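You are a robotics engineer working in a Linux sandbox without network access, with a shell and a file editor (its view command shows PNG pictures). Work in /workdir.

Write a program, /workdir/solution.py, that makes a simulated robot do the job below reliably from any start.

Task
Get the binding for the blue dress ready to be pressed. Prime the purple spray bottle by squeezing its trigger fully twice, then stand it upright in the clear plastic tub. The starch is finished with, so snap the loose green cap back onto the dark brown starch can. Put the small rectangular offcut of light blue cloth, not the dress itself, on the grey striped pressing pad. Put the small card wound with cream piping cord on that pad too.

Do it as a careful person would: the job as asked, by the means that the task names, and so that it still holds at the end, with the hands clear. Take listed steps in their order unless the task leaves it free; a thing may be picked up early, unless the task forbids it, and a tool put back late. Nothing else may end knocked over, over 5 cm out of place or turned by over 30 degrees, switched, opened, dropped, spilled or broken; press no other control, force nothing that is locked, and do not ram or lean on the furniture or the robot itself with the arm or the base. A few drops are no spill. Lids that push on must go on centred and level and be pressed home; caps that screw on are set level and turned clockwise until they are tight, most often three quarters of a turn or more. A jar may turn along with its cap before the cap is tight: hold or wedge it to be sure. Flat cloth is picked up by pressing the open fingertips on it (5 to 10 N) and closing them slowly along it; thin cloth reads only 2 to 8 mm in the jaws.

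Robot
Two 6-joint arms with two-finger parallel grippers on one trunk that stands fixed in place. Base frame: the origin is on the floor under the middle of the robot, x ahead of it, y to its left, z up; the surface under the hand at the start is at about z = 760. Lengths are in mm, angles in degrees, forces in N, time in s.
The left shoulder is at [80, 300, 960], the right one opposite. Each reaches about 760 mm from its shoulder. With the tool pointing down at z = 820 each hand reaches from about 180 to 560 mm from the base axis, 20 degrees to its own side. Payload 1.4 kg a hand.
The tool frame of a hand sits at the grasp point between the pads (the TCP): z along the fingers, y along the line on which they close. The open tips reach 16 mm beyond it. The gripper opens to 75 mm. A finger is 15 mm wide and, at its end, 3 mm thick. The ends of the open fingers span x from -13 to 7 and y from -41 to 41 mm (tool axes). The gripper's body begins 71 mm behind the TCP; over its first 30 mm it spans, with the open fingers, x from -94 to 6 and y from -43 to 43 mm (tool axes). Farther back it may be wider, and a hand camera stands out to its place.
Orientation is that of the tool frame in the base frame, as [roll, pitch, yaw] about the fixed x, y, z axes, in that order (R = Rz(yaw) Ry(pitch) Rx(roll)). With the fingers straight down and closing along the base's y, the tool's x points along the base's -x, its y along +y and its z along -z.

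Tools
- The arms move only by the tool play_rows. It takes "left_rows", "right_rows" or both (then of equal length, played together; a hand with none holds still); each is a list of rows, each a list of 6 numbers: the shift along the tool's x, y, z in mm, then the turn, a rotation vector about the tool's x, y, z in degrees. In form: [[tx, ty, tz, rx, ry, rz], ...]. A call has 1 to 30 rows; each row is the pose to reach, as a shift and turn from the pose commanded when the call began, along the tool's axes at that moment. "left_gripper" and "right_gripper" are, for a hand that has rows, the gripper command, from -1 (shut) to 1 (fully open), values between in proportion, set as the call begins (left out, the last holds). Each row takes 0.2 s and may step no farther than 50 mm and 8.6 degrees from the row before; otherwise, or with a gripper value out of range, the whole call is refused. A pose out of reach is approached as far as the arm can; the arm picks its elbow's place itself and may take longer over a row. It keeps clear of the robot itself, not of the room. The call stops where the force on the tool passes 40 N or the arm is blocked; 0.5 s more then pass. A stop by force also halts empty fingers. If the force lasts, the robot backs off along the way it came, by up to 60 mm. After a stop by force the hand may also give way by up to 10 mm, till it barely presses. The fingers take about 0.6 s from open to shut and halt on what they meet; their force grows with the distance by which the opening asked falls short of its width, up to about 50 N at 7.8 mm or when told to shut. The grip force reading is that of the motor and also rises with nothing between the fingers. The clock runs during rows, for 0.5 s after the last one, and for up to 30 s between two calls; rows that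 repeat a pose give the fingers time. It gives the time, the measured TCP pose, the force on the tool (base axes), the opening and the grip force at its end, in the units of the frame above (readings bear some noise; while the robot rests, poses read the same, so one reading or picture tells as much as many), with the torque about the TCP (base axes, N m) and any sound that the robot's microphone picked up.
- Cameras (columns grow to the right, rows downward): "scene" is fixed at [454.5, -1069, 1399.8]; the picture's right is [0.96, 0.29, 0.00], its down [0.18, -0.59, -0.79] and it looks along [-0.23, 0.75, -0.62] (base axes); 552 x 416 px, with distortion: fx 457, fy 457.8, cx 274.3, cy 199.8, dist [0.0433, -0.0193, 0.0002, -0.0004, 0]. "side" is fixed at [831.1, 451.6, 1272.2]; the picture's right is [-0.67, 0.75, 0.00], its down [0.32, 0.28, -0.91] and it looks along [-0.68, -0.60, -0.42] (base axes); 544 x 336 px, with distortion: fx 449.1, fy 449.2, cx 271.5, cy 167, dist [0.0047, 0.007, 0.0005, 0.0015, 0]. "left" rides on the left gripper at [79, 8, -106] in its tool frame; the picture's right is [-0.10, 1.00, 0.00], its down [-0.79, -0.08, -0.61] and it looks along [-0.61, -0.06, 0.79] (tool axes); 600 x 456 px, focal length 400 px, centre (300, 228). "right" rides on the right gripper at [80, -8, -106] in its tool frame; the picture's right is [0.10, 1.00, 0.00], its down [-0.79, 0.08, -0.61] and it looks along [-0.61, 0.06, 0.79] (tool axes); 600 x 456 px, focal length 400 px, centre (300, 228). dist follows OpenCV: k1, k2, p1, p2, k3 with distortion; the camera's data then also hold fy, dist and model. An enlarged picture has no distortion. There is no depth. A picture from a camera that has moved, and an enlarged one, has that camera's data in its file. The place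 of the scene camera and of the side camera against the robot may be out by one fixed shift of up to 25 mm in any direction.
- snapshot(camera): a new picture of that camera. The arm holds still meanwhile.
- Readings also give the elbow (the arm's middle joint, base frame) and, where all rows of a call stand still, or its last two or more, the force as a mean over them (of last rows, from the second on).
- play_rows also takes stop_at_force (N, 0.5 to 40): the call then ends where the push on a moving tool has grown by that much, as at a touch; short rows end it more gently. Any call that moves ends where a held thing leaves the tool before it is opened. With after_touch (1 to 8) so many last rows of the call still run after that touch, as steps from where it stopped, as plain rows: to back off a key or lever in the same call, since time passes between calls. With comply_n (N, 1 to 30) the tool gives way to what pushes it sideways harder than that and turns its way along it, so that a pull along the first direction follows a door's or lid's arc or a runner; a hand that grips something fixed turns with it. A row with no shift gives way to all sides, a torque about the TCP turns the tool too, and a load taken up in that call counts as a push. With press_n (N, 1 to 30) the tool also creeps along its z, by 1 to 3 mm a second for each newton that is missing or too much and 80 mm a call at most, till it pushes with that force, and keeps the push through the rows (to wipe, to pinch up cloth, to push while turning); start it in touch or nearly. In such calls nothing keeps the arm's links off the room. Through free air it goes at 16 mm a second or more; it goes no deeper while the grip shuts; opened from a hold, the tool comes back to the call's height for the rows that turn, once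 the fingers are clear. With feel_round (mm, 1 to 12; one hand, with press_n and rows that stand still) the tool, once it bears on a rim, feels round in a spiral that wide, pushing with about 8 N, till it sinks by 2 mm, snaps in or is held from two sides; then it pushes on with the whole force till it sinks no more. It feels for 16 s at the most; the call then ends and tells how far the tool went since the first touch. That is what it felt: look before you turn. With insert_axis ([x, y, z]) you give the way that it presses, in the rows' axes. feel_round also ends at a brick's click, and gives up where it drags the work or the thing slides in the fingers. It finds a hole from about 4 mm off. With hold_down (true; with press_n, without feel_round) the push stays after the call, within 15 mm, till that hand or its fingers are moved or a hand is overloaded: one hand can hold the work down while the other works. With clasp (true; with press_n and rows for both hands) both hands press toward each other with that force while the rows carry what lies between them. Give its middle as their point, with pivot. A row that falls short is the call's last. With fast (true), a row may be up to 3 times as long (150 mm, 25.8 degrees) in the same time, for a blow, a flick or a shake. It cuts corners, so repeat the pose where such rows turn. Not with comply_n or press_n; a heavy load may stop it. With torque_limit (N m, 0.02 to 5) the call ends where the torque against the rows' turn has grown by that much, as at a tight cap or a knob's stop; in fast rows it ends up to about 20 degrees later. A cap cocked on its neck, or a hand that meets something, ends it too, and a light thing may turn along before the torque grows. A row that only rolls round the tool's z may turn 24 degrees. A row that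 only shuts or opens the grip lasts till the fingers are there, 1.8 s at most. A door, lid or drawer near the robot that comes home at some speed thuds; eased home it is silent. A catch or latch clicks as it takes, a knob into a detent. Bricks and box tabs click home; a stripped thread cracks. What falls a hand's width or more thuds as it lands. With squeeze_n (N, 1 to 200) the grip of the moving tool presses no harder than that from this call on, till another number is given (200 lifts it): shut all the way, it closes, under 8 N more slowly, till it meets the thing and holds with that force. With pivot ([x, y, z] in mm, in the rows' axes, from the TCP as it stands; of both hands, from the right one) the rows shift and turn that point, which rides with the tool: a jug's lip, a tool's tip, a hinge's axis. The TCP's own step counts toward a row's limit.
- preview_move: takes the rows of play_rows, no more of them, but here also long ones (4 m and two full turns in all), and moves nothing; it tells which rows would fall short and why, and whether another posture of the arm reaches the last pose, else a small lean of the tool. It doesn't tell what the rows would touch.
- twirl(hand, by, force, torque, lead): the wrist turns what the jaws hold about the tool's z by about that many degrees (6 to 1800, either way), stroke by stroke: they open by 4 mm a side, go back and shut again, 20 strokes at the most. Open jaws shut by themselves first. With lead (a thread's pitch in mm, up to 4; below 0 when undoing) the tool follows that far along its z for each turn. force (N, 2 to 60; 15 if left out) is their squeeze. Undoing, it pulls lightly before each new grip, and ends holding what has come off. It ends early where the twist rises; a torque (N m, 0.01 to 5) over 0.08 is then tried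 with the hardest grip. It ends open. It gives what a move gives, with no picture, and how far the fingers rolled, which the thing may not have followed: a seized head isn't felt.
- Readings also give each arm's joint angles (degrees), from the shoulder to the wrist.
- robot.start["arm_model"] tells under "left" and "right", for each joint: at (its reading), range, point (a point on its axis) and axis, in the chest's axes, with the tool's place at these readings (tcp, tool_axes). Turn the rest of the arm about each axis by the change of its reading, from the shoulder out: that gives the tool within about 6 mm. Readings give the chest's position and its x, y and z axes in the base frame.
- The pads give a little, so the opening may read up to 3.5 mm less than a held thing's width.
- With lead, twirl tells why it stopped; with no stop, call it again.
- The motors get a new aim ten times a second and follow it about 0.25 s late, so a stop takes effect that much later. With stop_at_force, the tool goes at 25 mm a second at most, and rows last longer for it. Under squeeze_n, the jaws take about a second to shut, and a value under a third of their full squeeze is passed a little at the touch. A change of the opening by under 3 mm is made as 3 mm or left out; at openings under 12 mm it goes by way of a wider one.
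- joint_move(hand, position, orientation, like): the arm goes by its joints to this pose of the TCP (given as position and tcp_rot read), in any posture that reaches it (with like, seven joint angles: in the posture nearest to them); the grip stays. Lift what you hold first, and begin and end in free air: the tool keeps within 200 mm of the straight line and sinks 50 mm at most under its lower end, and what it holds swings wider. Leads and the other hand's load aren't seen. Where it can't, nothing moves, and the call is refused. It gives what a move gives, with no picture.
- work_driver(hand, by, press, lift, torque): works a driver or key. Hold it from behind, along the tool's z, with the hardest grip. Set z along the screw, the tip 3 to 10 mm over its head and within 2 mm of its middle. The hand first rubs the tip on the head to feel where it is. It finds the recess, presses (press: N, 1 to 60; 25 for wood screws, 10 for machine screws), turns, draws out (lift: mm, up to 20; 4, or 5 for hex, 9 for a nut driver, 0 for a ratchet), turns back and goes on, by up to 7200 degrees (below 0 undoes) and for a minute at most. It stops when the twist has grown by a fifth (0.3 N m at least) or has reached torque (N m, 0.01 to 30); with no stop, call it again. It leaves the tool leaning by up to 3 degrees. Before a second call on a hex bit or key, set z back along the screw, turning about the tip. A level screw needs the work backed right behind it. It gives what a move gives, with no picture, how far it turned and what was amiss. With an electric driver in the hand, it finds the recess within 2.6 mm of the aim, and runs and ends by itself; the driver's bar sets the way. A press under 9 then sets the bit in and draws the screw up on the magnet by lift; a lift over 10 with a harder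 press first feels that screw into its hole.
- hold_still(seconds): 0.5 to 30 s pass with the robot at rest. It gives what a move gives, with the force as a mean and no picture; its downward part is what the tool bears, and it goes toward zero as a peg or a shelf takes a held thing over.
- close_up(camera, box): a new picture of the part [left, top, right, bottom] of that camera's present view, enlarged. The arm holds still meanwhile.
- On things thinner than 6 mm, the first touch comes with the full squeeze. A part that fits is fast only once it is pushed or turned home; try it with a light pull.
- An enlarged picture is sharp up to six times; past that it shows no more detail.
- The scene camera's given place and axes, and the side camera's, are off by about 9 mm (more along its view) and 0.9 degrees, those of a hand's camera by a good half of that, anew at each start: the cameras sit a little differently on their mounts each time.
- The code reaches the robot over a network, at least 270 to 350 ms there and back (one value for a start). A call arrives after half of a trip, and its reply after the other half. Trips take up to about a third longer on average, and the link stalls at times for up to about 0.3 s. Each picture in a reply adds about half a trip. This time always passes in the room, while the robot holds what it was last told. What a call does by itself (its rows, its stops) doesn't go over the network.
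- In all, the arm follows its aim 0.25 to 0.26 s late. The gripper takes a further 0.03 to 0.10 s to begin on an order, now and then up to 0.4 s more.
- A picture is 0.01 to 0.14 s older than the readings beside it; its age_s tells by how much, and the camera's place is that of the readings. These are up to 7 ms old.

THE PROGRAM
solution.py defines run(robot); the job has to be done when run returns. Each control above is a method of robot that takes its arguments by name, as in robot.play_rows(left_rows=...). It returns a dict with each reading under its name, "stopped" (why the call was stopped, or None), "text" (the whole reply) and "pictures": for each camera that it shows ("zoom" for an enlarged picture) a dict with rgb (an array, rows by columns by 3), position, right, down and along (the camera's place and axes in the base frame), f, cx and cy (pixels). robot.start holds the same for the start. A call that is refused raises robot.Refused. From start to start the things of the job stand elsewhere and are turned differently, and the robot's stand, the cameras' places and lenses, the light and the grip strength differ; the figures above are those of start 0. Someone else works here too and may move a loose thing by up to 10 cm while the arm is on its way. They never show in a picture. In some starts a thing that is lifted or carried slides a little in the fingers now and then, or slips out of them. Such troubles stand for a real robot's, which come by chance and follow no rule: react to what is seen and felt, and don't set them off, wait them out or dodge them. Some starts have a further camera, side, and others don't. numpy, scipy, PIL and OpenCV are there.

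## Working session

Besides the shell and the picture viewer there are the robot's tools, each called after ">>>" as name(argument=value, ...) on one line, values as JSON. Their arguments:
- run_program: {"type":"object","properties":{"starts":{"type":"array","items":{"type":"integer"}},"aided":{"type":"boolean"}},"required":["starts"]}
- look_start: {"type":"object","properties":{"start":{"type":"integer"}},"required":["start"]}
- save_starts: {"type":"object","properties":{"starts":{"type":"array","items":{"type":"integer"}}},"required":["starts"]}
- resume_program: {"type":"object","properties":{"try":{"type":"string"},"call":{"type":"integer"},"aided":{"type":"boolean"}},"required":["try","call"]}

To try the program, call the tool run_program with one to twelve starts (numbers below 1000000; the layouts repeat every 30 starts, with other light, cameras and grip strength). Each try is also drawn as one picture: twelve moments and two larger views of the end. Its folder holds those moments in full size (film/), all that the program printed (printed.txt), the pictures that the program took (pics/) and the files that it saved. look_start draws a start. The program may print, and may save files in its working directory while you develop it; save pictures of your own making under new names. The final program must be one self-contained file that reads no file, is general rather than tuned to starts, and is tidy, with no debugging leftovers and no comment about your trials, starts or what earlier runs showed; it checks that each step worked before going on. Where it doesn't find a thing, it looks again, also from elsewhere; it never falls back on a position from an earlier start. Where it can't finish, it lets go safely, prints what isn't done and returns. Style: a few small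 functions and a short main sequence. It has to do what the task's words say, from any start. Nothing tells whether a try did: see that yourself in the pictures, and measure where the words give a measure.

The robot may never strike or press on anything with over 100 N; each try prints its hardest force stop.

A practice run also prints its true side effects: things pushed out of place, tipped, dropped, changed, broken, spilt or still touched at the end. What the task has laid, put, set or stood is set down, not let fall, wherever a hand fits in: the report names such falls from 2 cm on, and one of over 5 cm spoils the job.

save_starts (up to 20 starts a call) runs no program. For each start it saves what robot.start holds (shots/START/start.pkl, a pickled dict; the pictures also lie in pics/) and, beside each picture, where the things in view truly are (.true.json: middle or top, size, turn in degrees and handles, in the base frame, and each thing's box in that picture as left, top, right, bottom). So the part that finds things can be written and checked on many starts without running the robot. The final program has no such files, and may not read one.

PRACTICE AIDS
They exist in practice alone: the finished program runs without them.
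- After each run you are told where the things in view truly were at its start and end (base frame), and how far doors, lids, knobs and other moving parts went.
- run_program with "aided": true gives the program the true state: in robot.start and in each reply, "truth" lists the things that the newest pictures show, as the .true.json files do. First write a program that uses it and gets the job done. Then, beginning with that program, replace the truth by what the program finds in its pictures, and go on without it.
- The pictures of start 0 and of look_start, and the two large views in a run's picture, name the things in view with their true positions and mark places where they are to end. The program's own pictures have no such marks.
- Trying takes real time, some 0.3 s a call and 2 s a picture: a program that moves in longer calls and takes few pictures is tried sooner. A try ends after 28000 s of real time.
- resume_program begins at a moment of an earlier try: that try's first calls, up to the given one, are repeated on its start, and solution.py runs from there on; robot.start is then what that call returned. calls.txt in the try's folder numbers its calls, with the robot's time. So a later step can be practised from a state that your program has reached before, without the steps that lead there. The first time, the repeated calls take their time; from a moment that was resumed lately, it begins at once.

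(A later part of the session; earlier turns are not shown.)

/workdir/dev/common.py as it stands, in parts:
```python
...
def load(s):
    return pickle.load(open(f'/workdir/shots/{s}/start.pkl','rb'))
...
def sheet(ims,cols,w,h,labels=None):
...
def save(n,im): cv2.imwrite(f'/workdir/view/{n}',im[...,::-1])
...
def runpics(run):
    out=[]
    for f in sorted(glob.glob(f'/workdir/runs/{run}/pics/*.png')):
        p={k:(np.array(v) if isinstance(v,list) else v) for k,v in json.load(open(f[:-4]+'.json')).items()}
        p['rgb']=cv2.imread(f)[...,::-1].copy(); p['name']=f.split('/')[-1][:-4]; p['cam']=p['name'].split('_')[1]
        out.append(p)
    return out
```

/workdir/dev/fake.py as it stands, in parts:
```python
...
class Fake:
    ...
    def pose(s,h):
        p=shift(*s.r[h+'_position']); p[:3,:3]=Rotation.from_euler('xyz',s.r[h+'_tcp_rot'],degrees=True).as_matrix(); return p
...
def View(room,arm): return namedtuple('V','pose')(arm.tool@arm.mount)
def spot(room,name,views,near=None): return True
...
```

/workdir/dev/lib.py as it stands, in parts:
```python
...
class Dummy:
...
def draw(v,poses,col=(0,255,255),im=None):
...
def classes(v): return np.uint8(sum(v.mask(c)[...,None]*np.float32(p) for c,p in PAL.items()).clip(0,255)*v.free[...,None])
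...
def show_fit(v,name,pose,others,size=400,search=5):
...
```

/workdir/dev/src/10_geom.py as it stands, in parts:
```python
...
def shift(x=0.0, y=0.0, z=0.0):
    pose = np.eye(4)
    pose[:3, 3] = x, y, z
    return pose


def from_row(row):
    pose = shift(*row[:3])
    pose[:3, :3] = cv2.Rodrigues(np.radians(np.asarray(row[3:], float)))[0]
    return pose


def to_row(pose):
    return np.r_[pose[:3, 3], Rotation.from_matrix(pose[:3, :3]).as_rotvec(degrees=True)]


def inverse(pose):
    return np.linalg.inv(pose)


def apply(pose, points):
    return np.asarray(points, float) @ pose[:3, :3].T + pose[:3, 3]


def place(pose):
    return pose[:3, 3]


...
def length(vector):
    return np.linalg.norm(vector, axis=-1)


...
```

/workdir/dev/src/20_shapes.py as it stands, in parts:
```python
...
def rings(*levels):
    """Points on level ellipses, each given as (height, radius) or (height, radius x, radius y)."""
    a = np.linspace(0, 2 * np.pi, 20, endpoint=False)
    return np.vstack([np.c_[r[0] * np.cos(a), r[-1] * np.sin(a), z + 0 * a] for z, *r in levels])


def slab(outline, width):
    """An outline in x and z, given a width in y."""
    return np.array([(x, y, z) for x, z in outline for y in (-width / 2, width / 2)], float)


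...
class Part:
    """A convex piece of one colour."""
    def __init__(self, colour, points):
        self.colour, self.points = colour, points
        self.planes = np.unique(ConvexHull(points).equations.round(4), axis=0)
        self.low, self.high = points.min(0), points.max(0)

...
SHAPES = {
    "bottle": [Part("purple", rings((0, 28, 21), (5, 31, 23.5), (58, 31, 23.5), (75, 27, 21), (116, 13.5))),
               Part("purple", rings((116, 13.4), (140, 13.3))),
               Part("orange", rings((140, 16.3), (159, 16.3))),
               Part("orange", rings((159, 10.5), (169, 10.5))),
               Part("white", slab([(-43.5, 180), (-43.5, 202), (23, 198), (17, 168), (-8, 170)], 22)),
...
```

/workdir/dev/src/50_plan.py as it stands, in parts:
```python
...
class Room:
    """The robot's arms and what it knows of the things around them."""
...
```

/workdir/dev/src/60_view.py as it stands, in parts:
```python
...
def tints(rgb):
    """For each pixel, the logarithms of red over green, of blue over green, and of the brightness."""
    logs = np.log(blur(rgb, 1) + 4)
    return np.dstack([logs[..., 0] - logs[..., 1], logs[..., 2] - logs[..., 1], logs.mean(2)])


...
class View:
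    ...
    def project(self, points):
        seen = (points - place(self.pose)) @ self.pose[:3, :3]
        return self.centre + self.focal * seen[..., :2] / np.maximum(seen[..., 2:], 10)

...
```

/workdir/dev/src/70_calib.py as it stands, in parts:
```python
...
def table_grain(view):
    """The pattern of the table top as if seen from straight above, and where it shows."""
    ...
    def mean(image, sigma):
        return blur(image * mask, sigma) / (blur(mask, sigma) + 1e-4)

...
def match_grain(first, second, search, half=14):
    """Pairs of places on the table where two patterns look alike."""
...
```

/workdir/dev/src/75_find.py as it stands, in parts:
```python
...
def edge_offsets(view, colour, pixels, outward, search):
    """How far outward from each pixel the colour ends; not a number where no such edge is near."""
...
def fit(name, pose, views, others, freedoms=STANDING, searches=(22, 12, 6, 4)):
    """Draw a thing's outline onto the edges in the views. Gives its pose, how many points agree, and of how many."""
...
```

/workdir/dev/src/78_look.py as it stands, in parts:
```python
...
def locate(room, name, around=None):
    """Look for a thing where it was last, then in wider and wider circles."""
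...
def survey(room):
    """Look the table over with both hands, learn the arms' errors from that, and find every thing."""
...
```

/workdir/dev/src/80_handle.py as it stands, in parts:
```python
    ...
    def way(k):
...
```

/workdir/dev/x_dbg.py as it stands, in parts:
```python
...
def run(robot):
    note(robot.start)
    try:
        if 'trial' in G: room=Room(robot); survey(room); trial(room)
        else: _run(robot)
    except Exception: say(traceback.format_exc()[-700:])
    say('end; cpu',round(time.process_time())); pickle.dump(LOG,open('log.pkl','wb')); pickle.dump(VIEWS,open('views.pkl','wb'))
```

>>> run_program(starts=[0,2,6,7])

```text
start 0: the program ran to its end; ended at 112 s after 41 calls; force stops 0; side effects: linen spray trigger was pressed out of turn; picture: runs/011_start0/film.png
truly, at the start (base frame, mm): small spray bottle middle [378.0, -247.0, 861.0], turned 22.0 degrees; small spray bottle trigger middle [350.0, -258.0, 918.0], turned to -0.0 degrees (shut 0.0, open 20.0); notions tub top [453.0, -127.0, 764.0], turned -49.0 degrees; starch can middle [223.0, -211.0, 823.0], turned 21.0 degrees; blue offcut middle [355.0, -501.0, 761.0], its own corners [[251.0, -482.0, 761.0], [372.0, -596.0, 767.0], [451.0, -527.0, 760.0], [330.0, -411.0, 760.0]], 100% lying open; pressing pad top [122.0, -560.0, 781.0], turned -45.0 degrees; card of piping cord middle [250.0, -399.0, 775.0], turned 129.0 degrees; spray button middle [223.0, -211.0, 891.0], slid to -0.0 (shut 0.0, open 2.0); starch can cap middle [304.0, -177.0, 777.0], turned -135.0 degrees; notions tub middle [453.0, -127.0, 785.0], turned -45.0 degrees; pressing pad middle [122.0, -560.0, 772.0], turned -45.0 degrees; marker pen middle [636.0, 142.0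, 769.0], turned -135.0 degrees
truly, at the end (base frame, mm): small spray bottle middle [367.0, -263.0, 861.0], turned 47.0 degrees; small spray bottle trigger middle [347.0, -285.0, 918.0], turned to -0.0 degrees (shut 0.0, open 20.0); notions tub top [453.0, -127.0, 764.0], turned -49.0 degrees; starch can middle [223.0, -211.0, 823.0], turned 21.0 degrees; blue offcut middle [355.0, -501.0, 761.0], its own corners [[251.0, -482.0, 761.0], [372.0, -596.0, 767.0], [451.0, -527.0, 760.0], [330.0, -411.0, 760.0]], 100% lying open; pressing pad top [122.0, -560.0, 781.0], turned -45.0 degrees; card of piping cord middle [250.0, -399.0, 775.0], turned 129.0 degrees; spray button middle [223.0, -211.0, 891.0], slid to -0.0 (shut 0.0, open 2.0); starch can cap middle [304.0, -177.0, 777.0], turned -135.0 degrees; notions tub middle [453.0, -127.0, 785.0], turned -45.0 degrees
truly, parts that move: small spray bottle trigger turns from 0 (shut) to 20 (open) degrees: -0 at the start, -0 to -0 on the way, -0 at the end; spray button slides from 0 (shut) to 2 (open) mm: -0 at the start, -0 to -0 on the way, -0 at the end

start 2: the program ran to its end; ended at 162 s after 70 calls; force stops 0; side effects: linen spray trigger was pressed out of turn; picture: runs/011_start2/film.png
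truly, at the start (base frame, mm): small spray bottle middle [512.0, 42.0, 861.0], turned -124.0 degrees; small spray bottle trigger middle [529.0, 66.0, 918.0], turned to -0.0 degrees (shut 0.0, open 20.0); notions tub top [460.0, 230.0, 764.0], turned -4.0 degrees; starch can middle [398.0, 1.0, 823.0], turned 113.0 degrees; blue offcut middle [655.0, -104.0, 761.0], its own corners [[568.0, -164.0, 761.0], [735.0, -159.0, 767.0], [741.0, -54.0, 760.0], [574.0, -57.0, 760.0]], 100% lying open; pressing pad top [533.0, -310.0, 781.0], turned 0.0 degrees; card of piping cord middle [447.0, -89.0, 775.0], turned -95.0 degrees; spray button middle [398.0, 1.0, 891.0], slid to -0.0 (shut 0.0, open 2.0); starch can cap middle [390.0, 90.0, 777.0], turned -90.0 degrees; notions tub middle [460.0, 230.0, 785.0], turned 0.0 degrees; pressing pad middle [533.0, -310.0, 772.0], turned 0.0 degrees
truly, at the end (base frame, mm): small spray bottle middle [501.0, 75.0, 861.0], turned 177.0 degrees; small spray bottle trigger middle [531.0, 73.0, 918.0], turned to -0.0 degrees (shut 0.0, open 20.0); notions tub top [460.0, 230.0, 764.0], turned -4.0 degrees; starch can middle [398.0, 1.0, 823.0], turned 113.0 degrees; blue offcut middle [655.0, -104.0, 761.0], its own corners [[568.0, -164.0, 761.0], [735.0, -159.0, 767.0], [741.0, -54.0, 760.0], [574.0, -57.0, 760.0]], 100% lying open; pressing pad top [533.0, -310.0, 781.0], turned 0.0 degrees; card of piping cord middle [447.0, -89.0, 775.0], turned -95.0 degrees; spray button middle [398.0, 1.0, 891.0], slid to -0.0 (shut 0.0, open 2.0); starch can cap middle [390.0, 90.0, 777.0], turned -90.0 degrees; notions tub middle [460.0, 230.0, 785.0], turned 0.0 degrees; pressing pad middle [533.0, -310.0, 772.0], turned 0.0 degrees
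truly, parts that move: small spray bottle trigger turns from 0 (shut) to 20 (open) degrees: -0 at the start, -0 to 20 on the way, -0 at the end; spray button slides from 0 (shut) to 2 (open) mm: -0 at the start, -0 to -0 on the way, -0 at the end

start 6: the program ran to its end; ended at 118 s after 44 calls; force stops 0; side effects: linen spray trigger was pressed out of turn; picture: runs/011_start6/film.png
truly, at the start (base frame, mm): small spray bottle middle [509.0, -27.0, 861.0], turned 178.0 degrees; small spray bottle trigger middle [539.0, -28.0, 918.0], turned to -0.0 degrees (shut 0.0, open 20.0); notions tub top [460.0, 180.0, 764.0], turned -4.0 degrees; starch can middle [365.0, -46.0, 823.0], turned -129.0 degrees; blue offcut middle [655.0, -154.0, 761.0], its own corners [[568.0, -214.0, 761.0], [735.0, -209.0, 767.0], [741.0, -104.0, 760.0], [574.0, -107.0, 760.0]], 100% lying open; pressing pad top [533.0, -360.0, 781.0], turned 0.0 degrees; card of piping cord middle [494.0, -134.0, 775.0], turned 104.0 degrees; spray button middle [365.0, -46.0, 891.0], slid to -0.0 (shut 0.0, open 2.0); starch can cap middle [390.0, 40.0, 777.0], turned -90.0 degrees; notions tub middle [460.0, 180.0, 785.0], turned 0.0 degrees; pressing pad middle [533.0, -360.0, 772.0], turned 0.0 degrees
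truly, at the end (base frame, mm): small spray bottle middle [521.0, -19.0, 861.0], turned -158.0 degrees; small spray bottle trigger middle [549.0, -7.0, 918.0], turned to -0.0 degrees (shut 0.0, open 20.0); notions tub top [460.0, 180.0, 764.0], turned -4.0 degrees; starch can middle [365.0, -46.0, 823.0], turned -129.0 degrees; blue offcut middle [655.0, -154.0, 761.0], its own corners [[568.0, -214.0, 761.0], [735.0, -209.0, 767.0], [741.0, -104.0, 760.0], [574.0, -107.0, 760.0]], 100% lying open; pressing pad top [533.0, -360.0, 781.0], turned 0.0 degrees; card of piping cord middle [494.0, -134.0, 775.0], turned 104.0 degrees; spray button middle [365.0, -46.0, 891.0], slid to -0.0 (shut 0.0, open 2.0); starch can cap middle [390.0, 40.0, 777.0], turned -90.0 degrees; notions tub middle [460.0, 180.0, 785.0], turned 0.0 degrees; pressing pad middle [533.0, -360.0, 772.0], turned 0.0 degrees; marker pen middle [400.0, 500.0, 769.0], turned -90.0 degrees
truly, parts that move: small spray bottle trigger turns from 0 (shut) to 20 (open) degrees: -0 at the start, -0 to -0 on the way, -0 at the end; spray button slides from 0 (shut) to 2 (open) mm: -0 at the start, -0 to -0 on the way, -0 at the end; top desk pedestal drawer slides from 0 (shut) to 455 (open) mm: 0 at the start, 0 to 0 on the way, 0 at the end

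start 7: the program ran to its end; ended at 117 s after 43 calls; force stops 0; side effects: linen spray trigger was pressed out of turn; picture: runs/011_start7/film.png
truly, at the start (base frame, mm): small spray bottle middle [459.0, 131.0, 861.0], turned -170.0 degrees; small spray bottle trigger middle [489.0, 136.0, 918.0], turned to -0.0 degrees (shut 0.0, open 20.0); notions tub top [410.0, 230.0, 764.0], turned -4.0 degrees; starch can middle [379.0, 8.0, 823.0], turned 128.0 degrees; blue offcut middle [605.0, -104.0, 761.0], its own corners [[518.0, -164.0, 761.0], [685.0, -159.0, 767.0], [691.0, -54.0, 760.0], [524.0, -57.0, 760.0]], 100% lying open; pressing pad top [483.0, -310.0, 781.0], turned 0.0 degrees; card of piping cord middle [423.0, -109.0, 775.0], turned -6.0 degrees; spray button middle [379.0, 8.0, 891.0], slid to -0.0 (shut 0.0, open 2.0); marker pen middle [350.0, 550.0, 769.0], turned -90.0 degrees; starch can cap middle [340.0, 90.0, 777.0], turned -90.0 degrees; pressing pad middle [483.0, -310.0, 772.0], turned 0.0 degrees; notions tub middle [410.0, 230.0, 785.0], turned 0.0 degrees; purple clip jaw middle [350.0, 748.0, 772.0], turned to -0.0 degrees (shut 0.0, open 32.0); fabric clip middle [350.0, 747.0, 764.0], turned -90.0 degrees
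truly, at the end (base frame, mm): small spray bottle middle [476.0, 129.0, 861.0], turned 174.0 degrees; small spray bottle trigger middle [506.0, 126.0, 918.0], turned to -0.0 degrees (shut 0.0, open 20.0); notions tub top [410.0, 230.0, 764.0], turned -4.0 degrees; starch can middle [379.0, 8.0, 823.0], turned 128.0 degrees; blue offcut middle [605.0, -104.0, 761.0], its own corners [[518.0, -164.0, 761.0], [685.0, -159.0, 767.0], [691.0, -54.0, 760.0], [524.0, -57.0, 760.0]], 100% lying open; pressing pad top [483.0, -310.0, 781.0], turned 0.0 degrees; card of piping cord middle [423.0, -109.0, 775.0], turned -6.0 degrees; notions tub middle [410.0, 230.0, 785.0], turned 0.0 degrees; spray button middle [379.0, 8.0, 891.0], slid to -0.0 (shut 0.0, open 2.0); starch can cap middle [340.0, 90.0, 777.0], turned -90.0 degrees; marker pen middle [350.0, 550.0, 769.0], turned -90.0 degrees; pressing pad middle [483.0, -310.0, 772.0], turned 0.0 degrees
truly, parts that move: small spray bottle trigger turns from 0 (shut) to 20 (open) degrees: -0 at the start, -0 to -0 on the way, -0 at the end; spray button slides from 0 (shut) to 2 (open) mm: -0 at the start, -0 to -0 on the way, -0 at the end; purple clip jaw turns from 0 (shut) to 32 (open) degrees: -0 at the start, -0 to -0 on the way, -0 at the end
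```

```bash
cd /workdir/dev && cat > lg.sh <<'E'
r=$1; shift; for s in "$@"; do echo "== $s"; grep -vE '^\s+(File|~|\^|[a-z])|^Traceback|v13 spot.*True' /workdir/runs/${r}_start$s/log.txt | cut -c1-170; done
E
bash lg.sh 011 0 2 6 7
cat >> lib.py <<'E'
def logged(run):
    out=[]
    for d in pickle.load(open(f'/workdir/runs/{run}/views.pkl','rb')):
        v=View.__new__(View); v.d=d; v.rgb=cv2.imdecode(d['png'],1); v.pose=d['pose']; v.free=np.unpackbits(d['free']).reshape(456,600)>0
        v.focal=399.9; v.centre=np.array([299.5,227.5]); v.tints=tints(v.rgb); v.masks={}; v.arm=namedtuple('A','cast name')(d['cast'],d['hand']); out.append(v)
    return out
E
cat > v5.py <<'E'
from lib import *
import sys
ims=[];L=[]
for a in sys.argv[3:]:
    s,ks=a.split(':'); V=logged(f'{sys.argv[1]}_start{s}')
    for k in ks.split(','):
        if k[0]=='z': ims.append([p for p in runpics(f'{sys.argv[1]}_start{s}') if p['cam'] not in('left','right','scene','side')][int(k[1:])]['rgb'])
        else:
            v=V[int(k.strip('cr'))]; P=dict(v.d['poses'])
            if v.d['load'] in SHAPES: P[v.d['load']]=v.d['tool']@v.d['hold']
            ims.append(classes(v) if 'c' in k else v.rgb if 'r' in k else draw(v,P))
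        L.append(f'{s}:{k}')
w=int(sys.argv[2]); save('s.png',sheet(ims,min(len(ims),1800//w),w,int(w*.76),L))
E
python v5.py 011 450 0:14,15,16 6:15,16 7:14,15,16
```

```text
== 0
98 v14 glance right bottle True [ 373.  -250.2  757.2] y20 l0.1 (212, 261)
103 v15 glance right bottle True [ 371.6 -249.6  755.9] y20 l0.3 (153, 231)
106   stop right stopped in row 1 (right hand): the held thing left the tool; the commanded pose is now the measured one
106   grip 27.0 34.5
108 v16 glance right bottle False [ 367.3 -250.9  758.7] y46 l0.3 (57, 219)
112 Traceback (most recent call last):
<run_path>.Trouble: the trigger did not go all the way

112 end; cpu 23
== 2
72 plan bottle right tilt 50 [ 32.  32.  -9. -71. -19. -14.] [493.   62.9 760. ] y180 l0.0
97 v14 glance right bottle True [495.8  28.  759.6] y-123 l0.1 (108, 175)
103 v15 glance right bottle True [496.6  29.6 757.9] y-122 l0.1 (104, 223)
110   grip 23.9 32.2
115 v16 hold bottle 23.9 [146.9   2.4 118.4] [473.1  51.3 759.1] y-180 l4.9 (99, 146)
127 v16 hold bottle 23.9 [146.9   2.4 118.4] [484.7  58.9 757.4] y-179 l1.4 
131 v17 glance right bottle True [481.7  55.  759.1] y-179 l1.4 (76, 166)
143 v18 glance left bottle True [489.7  54.4 754.5] y180 l1.1 (173, 272)
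148 v19 glance left bottle True [490.4  53.9 752.7] y-180 l1.0 (165, 263)
156   grip 45.2 30.2
157 v20 glance left bottle True [495.2  54.8 756.2] y176 l1.0 (122, 279)
162 Traceback (most recent call last):
<run_path>.Trouble: the trigger did not go all the way

162 end; cpu 25
== 6
100 v14 glance right bottle True [493.2 -26.3 753.3] y177 l0.1 (178, 261)
105 v15 glance right bottle True [493.6 -26.3 751.8] y177 l0.1 (146, 237)
112   stop right stopped in row 1 (right hand): the held thing left the tool; the commanded pose is now the measured one
112   grip 26.8 35.2
114 v16 glance right bottle False [505.9 -23.3 753.3] y-159 l0.1 (97, 242)
118 Traceback (most recent call last):
<run_path>.Trouble: the trigger did not go all the way

118 end; cpu 23
== 7
101 v14 glance left bottle True [444.3 131.5 757. ] y-169 l0.1 (231, 287)
106 v15 glance left bottle True [444.  131.9 756.6] y-169 l0.2 (179, 259)
111   stop left stopped in row 1 (left hand): the held thing left the tool; the commanded pose is now the measured one
111   grip 27.1 32.8
112 v16 glance left bottle False [445.3 135.5 757.8] y175 l0.1 (58, 271)
116 Traceback (most recent call last):
<run_path>.Trouble: the trigger did not go all the way

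116 end; cpu 24
```

View /workdir/view/s.png

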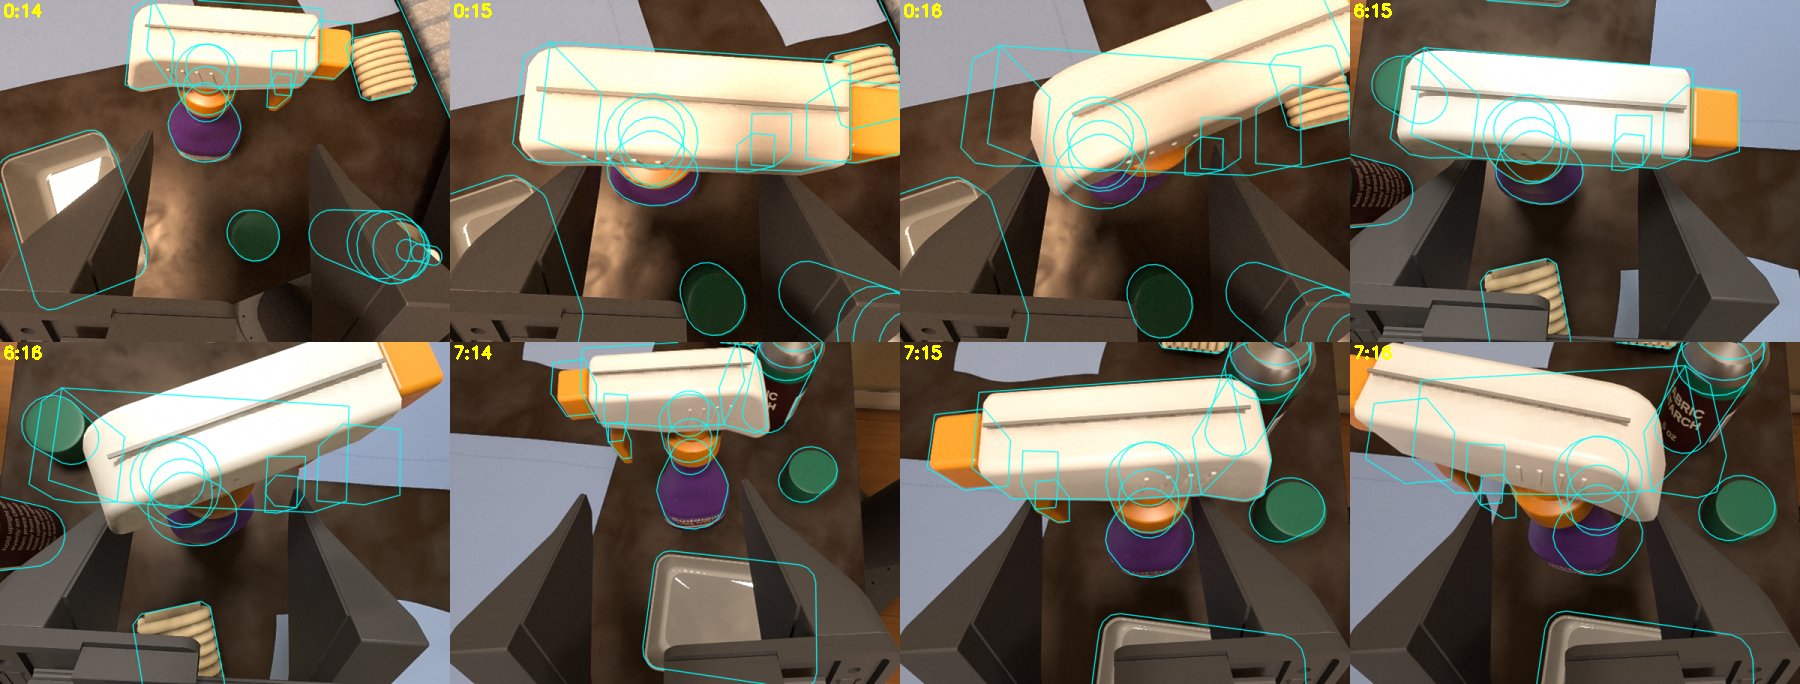

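```bash
cd /workdir/dev && cat >> lib.py <<'E'
def with_survey(run,src=None):
    V=logged(run); s=int(run.split('start')[1]); room=Room(Dummy(load(s)))
    c=list(pickle.load(open(f'/workdir/runs/{src or run}/survey.pkl','rb')).values())[0]
    for a,e in zip(room.arms,c['arms']): a.offsets,a.mount,a.footing,a.cast=map(np.array,e)
    for v in V: v.arm=room.arms[v.d['hand']=='right']; v.joints=v.d['joints']; v.pose=v.locate()
    return room,V
def reloc(v,grains):
    p0=v.pose.copy()
    for S in (10,4):
        g=table_grain(v); P=np.vstack([match_grain(a,g,S) for a in grains])
        if len(P)<15: v.pose=p0; return None
        px=v.project(P[:,1])
        def res(x): v.pose=shift(*place(p0))@from_row(x)@shift(*-place(p0))@p0; return (v.project(P[:,0])-px).ravel()
        r=least_squares(res,np.zeros(6),loss='soft_l1')
    res(r.x); tcp=apply(v.pose@inverse(p0),place(v.d['tool']))-place(v.d['tool']); return r.x,tcp,len(P),np.median(np.abs(r.fun)).round(2)
E
cat > r1.py <<'E'
from lib import *
for s in (0,2,6,7):
    room,V=with_survey(f'011_start{s}'); G=[table_grain(v) for v in V[:14]]
    for k in range(14,len(V)): print(s,k,V[k].joints.round(),reloc(V[k],G))
E
python r1.py | sed 's/array//g;s/np.float..//'
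```

```text
0 14 [ 47.  23.  14. -18.  39. -55.] (([ 0.87, -6.35,  2.18,  1.15, -0.04,  0.22]), ([ 1.03, -3.84,  1.76]), 65, (0.73))
0 15 [ 39.  23.  26. -37.  42. -65.] None
0 16 [ 39.  23.  26. -36.  42. -65.] None
2 14 [ 30.  21.  -2. -66. -20. -16.] None
2 15 [ 32.  31.  -7. -70. -19. -15.] None
2 16 [ 46.  43. -30. -48.  32.  36.] (([-2.16, -0.8 ,  2.7 , -0.07, -0.15,  0.03]), ([-2.12, -0.75,  3.07]), 204, (0.34))
2 17 [ 52.  33. -21. -49.  37.  40.] (([-4.79, -1.62, -0.64,  0.02, -0.57,  0.21]), ([-4.76, -1.08,  0.82]), 200, (0.29))
2 18 [ -2.  42.  -8. -39.  56. -98.] (([-5.09, -1.1 ,  3.15,  0.09, -0.45,  0.14]), ([-3.99, -0.88,  3.17]), 260, (0.56))
2 19 [  -9.   47.   -7.  -54.   56. -107.] (([-5.07, -0.37,  4.04,  0.02, -0.51,  0.3 ]), ([-3.71, -0.27,  4.13]), 57, (0.5))
2 20 [ -10.   47.   -6.  -54.   55. -108.] (([-15.41,  -2.7 ,  -1.93,   0.54,  -2.66,   0.44]), ([-9.22, -1.41, -1.8 ]), 51, (0.5))
6 14 [ 10.  39. -12. -41. -42. 102.] (([-5.14, -0.41,  2.56,  0.02, -0.73, -0.16]), ([-3.41, -0.38,  2.61]), 153, (0.38))
6 15 [ 16.  43.  -7. -56. -41. 110.] (([-8.11,  0.56,  4.18, -0.22, -1.25, -0.43]), ([-5.12,  0.02,  4.2 ]), 123, (0.45))
6 16 [ 16.  44.  -9. -55. -40. 110.] (([-3.58,  0.54,  4.46, -0.27, -0.51, -0.05]), ([-2.38, -0.08,  4.38]), 49, (0.52))
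7 14 [  7.  26.  18. -51.  54. -93.] (([ 4.25, -1.45,  2.03, -0.05,  0.54, -0.13]), ([ 2.95, -1.61,  1.9 ]), 267, (0.35))
7 15 [  -1.   30.   24.  -72.   53. -107.] (([ 2.14, -2.77,  2.09,  0.16,  0.09,  0.11]), ([ 2.01, -2.37,  1.95]), 136, (0.37))
7 16 [  -1.   30.   25.  -73.   53. -107.] None
```

```bash
cd /workdir/dev && python - <<'E'
s=open('src/20_shapes.py').read()
s=s.replace('''def slab(outline, width):
    """An outline in x and z, given a width in y."""
    return np.array([(x, y, z) for x, z in outline for y in (-width / 2, width / 2)], float)
''','''def slab(outline, width, radius=1.0):
    """Points on an outline in x and z that is given a width in y and then padded all round by the radius."""
    ways = np.array([way for way in itertools.product((-1, 0, 1), repeat=3) if any(way)])
    return np.vstack([(x, side * width / 2, z) + radius * way / length(way)
                      for x, z in outline for side in (-1, 1) for way in ways if way[1] * side >= 0])
''')
s=s.replace('''        self.colour, self.points = colour, points
        self.planes = np.unique(ConvexHull(points).equations.round(4), axis=0)''','''        hull = ConvexHull(points)
        self.colour, self.points = colour, points[hull.vertices]
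        self.planes = np.unique(hull.equations.round(4), axis=0)''')
open('src/20_shapes.py','w').write(s)
E
cat > m1.py <<'E'
from lib import *
Vs=[]
for s in (0,2,6,7):
    room,V=with_survey(f'011_start{s}'); B=np.array(list(pickle.load(open(f'/workdir/runs/011_start{s}/survey.pkl','rb')).values())[0]['poses']['bottle'])
    for k,v in enumerate(V):
        if k<14: Vs.append([v,B,1.])
        elif k in(14,15,18,19): Vs.append([v,v.d['poses']['bottle'],4.])
p0=np.array([28,21,31,23.5,27,21,13.4, 16.3,140,159,10.5, -41,182.5,199.5,22,195.5,30,189,37.5,163,35,160,16,171,-8,172.5,17,2.5, -56.5,184,198,14, -40,178,-31,176,-38.5,-45,154,-38.5,-42,134,10],float)
def model(p):
    a,b,c,d,e,f,n, cr,c0,c1,sr, x0,z0,z1,x2,z2,x3,z3,x4,z4,x5,z5,x6,z6,x7,z7,w,r, nx,n0,n1,nw, t0,t1,t2,t3,t4,t5,t6,t7,t8,t9,tw=p
    return [("purple", rings((0,a,b),(5,c,d),(58,c,d),(75,e,f),(116,n))),("purple",rings((116,n),(c0,n))),("orange",rings((c0,cr),(c1,cr))),("orange",rings((c1,sr),(169,sr))),
     ("white",slab([(x0,z0),(x0,z1),(x2,z2),(x3,z3),(x6,z6),(x7,z7)],w,r)),("white",slab([(x2,z2),(x3,z3),(x4,z4),(x5,z5),(x6,z6)],w,r)),
     ("orange",slab([(nx,n0),(nx,n1),(-44,n1),(-44,n0)],nw)),("orange",slab([(t0,t1),(t2,t3),(t4,t6),(t5,t6)],tw)),("orange",slab([(t5,t6),(t4,t6),(t7,t9),(t8,t9)],tw))]
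class C(str): pass
p=p0.copy()
for it in range(7):
    SHAPES['bottle']=[Part(C(c),x) for c,x in model(p)]
    for k,q in enumerate(SHAPES['bottle']): q.colour.k=k
    Ms=[[x for _,x in model(p+.05*e)] for e in np.vstack([0*p,np.eye(len(p))])]
    H=np.eye(len(p))/1.5**2; g=H@(p-p0); Q=[]
    for E in Vs:
        v,P,sc=E; fr=np.array([1.5,1.5,1.2,.3,.3,1])*sc
        P,ag,n=fit('bottle',P,[v],{},fr,(22,12,6,4) if sc>1 else (6,4))
        if n<40: continue
        Q.append((sc,ag/n)); ed=[]
        for c,pts,o in outline(v,'bottle',P,{}):
            px=v.project(pts); off=edge_offsets(v,c,px,o,12 if sc>1 else 4); k=np.isfinite(off); ed.append((c.k,o[k],((px*o).sum(1)+off)[k]))
        res=lambda M,P:np.concatenate([(o@v.project(apply(P,M[k])).T).max(1)-d for k,o,d in ed])
        r=res(Ms[0],P); w=.3/(1+(r/(3 if sc>1 else 1.5))**2); Jp=np.array([res(M,P)-r for M in Ms[1:]])/.05
        Jx=np.array([res(Ms[0],P@shift(z=100)@from_row(1e-3*e*fr)@shift(z=-100))-r for e in np.eye(6)])/1e-3; x=to_row(inverse(E[1]@shift(z=100))@P@shift(z=100))/fr
        A=np.linalg.inv((Jx*w)@Jx.T+np.eye(6)); Bm=(Jp*w)@Jx.T
        H+=(Jp*w)@Jp.T-Bm@A@Bm.T; g+=(Jp*w)@r-Bm@A@((Jx*w)@r+x)
    p=p-np.linalg.solve(H,g); Q=np.array(Q); print(Q[Q[:,0]==1,1].mean().round(2),Q[Q[:,0]>1,1])
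print(p.round(1).tolist())
ims=[show_fit(v,'bottle',fit('bottle',P,[v],{},np.array([6,6,5,1,1,4]))[0],{},440,10)[0] for v,P,sc in Vs if sc>1][:8]
save('s.png',sheet(ims,4,440,440))
E
python m1.py
```

```text
0.83 [0.68 0.64 0.64 0.49 0.72 0.59 0.61 0.49 0.82 0.64]
0.86 [0.87 0.82 0.71 0.5  0.78 0.78 0.71 0.71 0.91 0.79]
0.86 [0.88 0.82 0.7  0.5  0.79 0.78 0.71 0.71 0.9  0.86]
0.86 [0.88 0.81 0.71 0.51 0.81 0.77 0.72 0.7  0.9  0.86]
0.86 [0.89 0.81 0.71 0.51 0.82 0.79 0.71 0.72 0.9  0.85]
0.86 [0.88 0.81 0.7  0.5  0.81 0.78 0.69 0.73 0.9  0.86]
0.86 [0.89 0.81 0.72 0.48 0.8  0.78 0.69 0.73 0.9  0.84]
[28.4, 20.9, 32.2, 23.8, 27.2, 20.8, 13.4, 16.2, 139.8, 158.0, 10.6, -40.9, 182.4, 199.4, 22.1, 196.8, 30.2, 188.9, 37.1, 163.7, 35.0, 160.6, 19.4, 168.6, -8.0, 172.5, 18.8, 2.4, -56.2, 184.8, 198.3, 13.3, -40.0, 175.8, -31.5, 176.0, -40.0, -45.5, 151.9, -39.0, -42.5, 134.2, 11.7]
```

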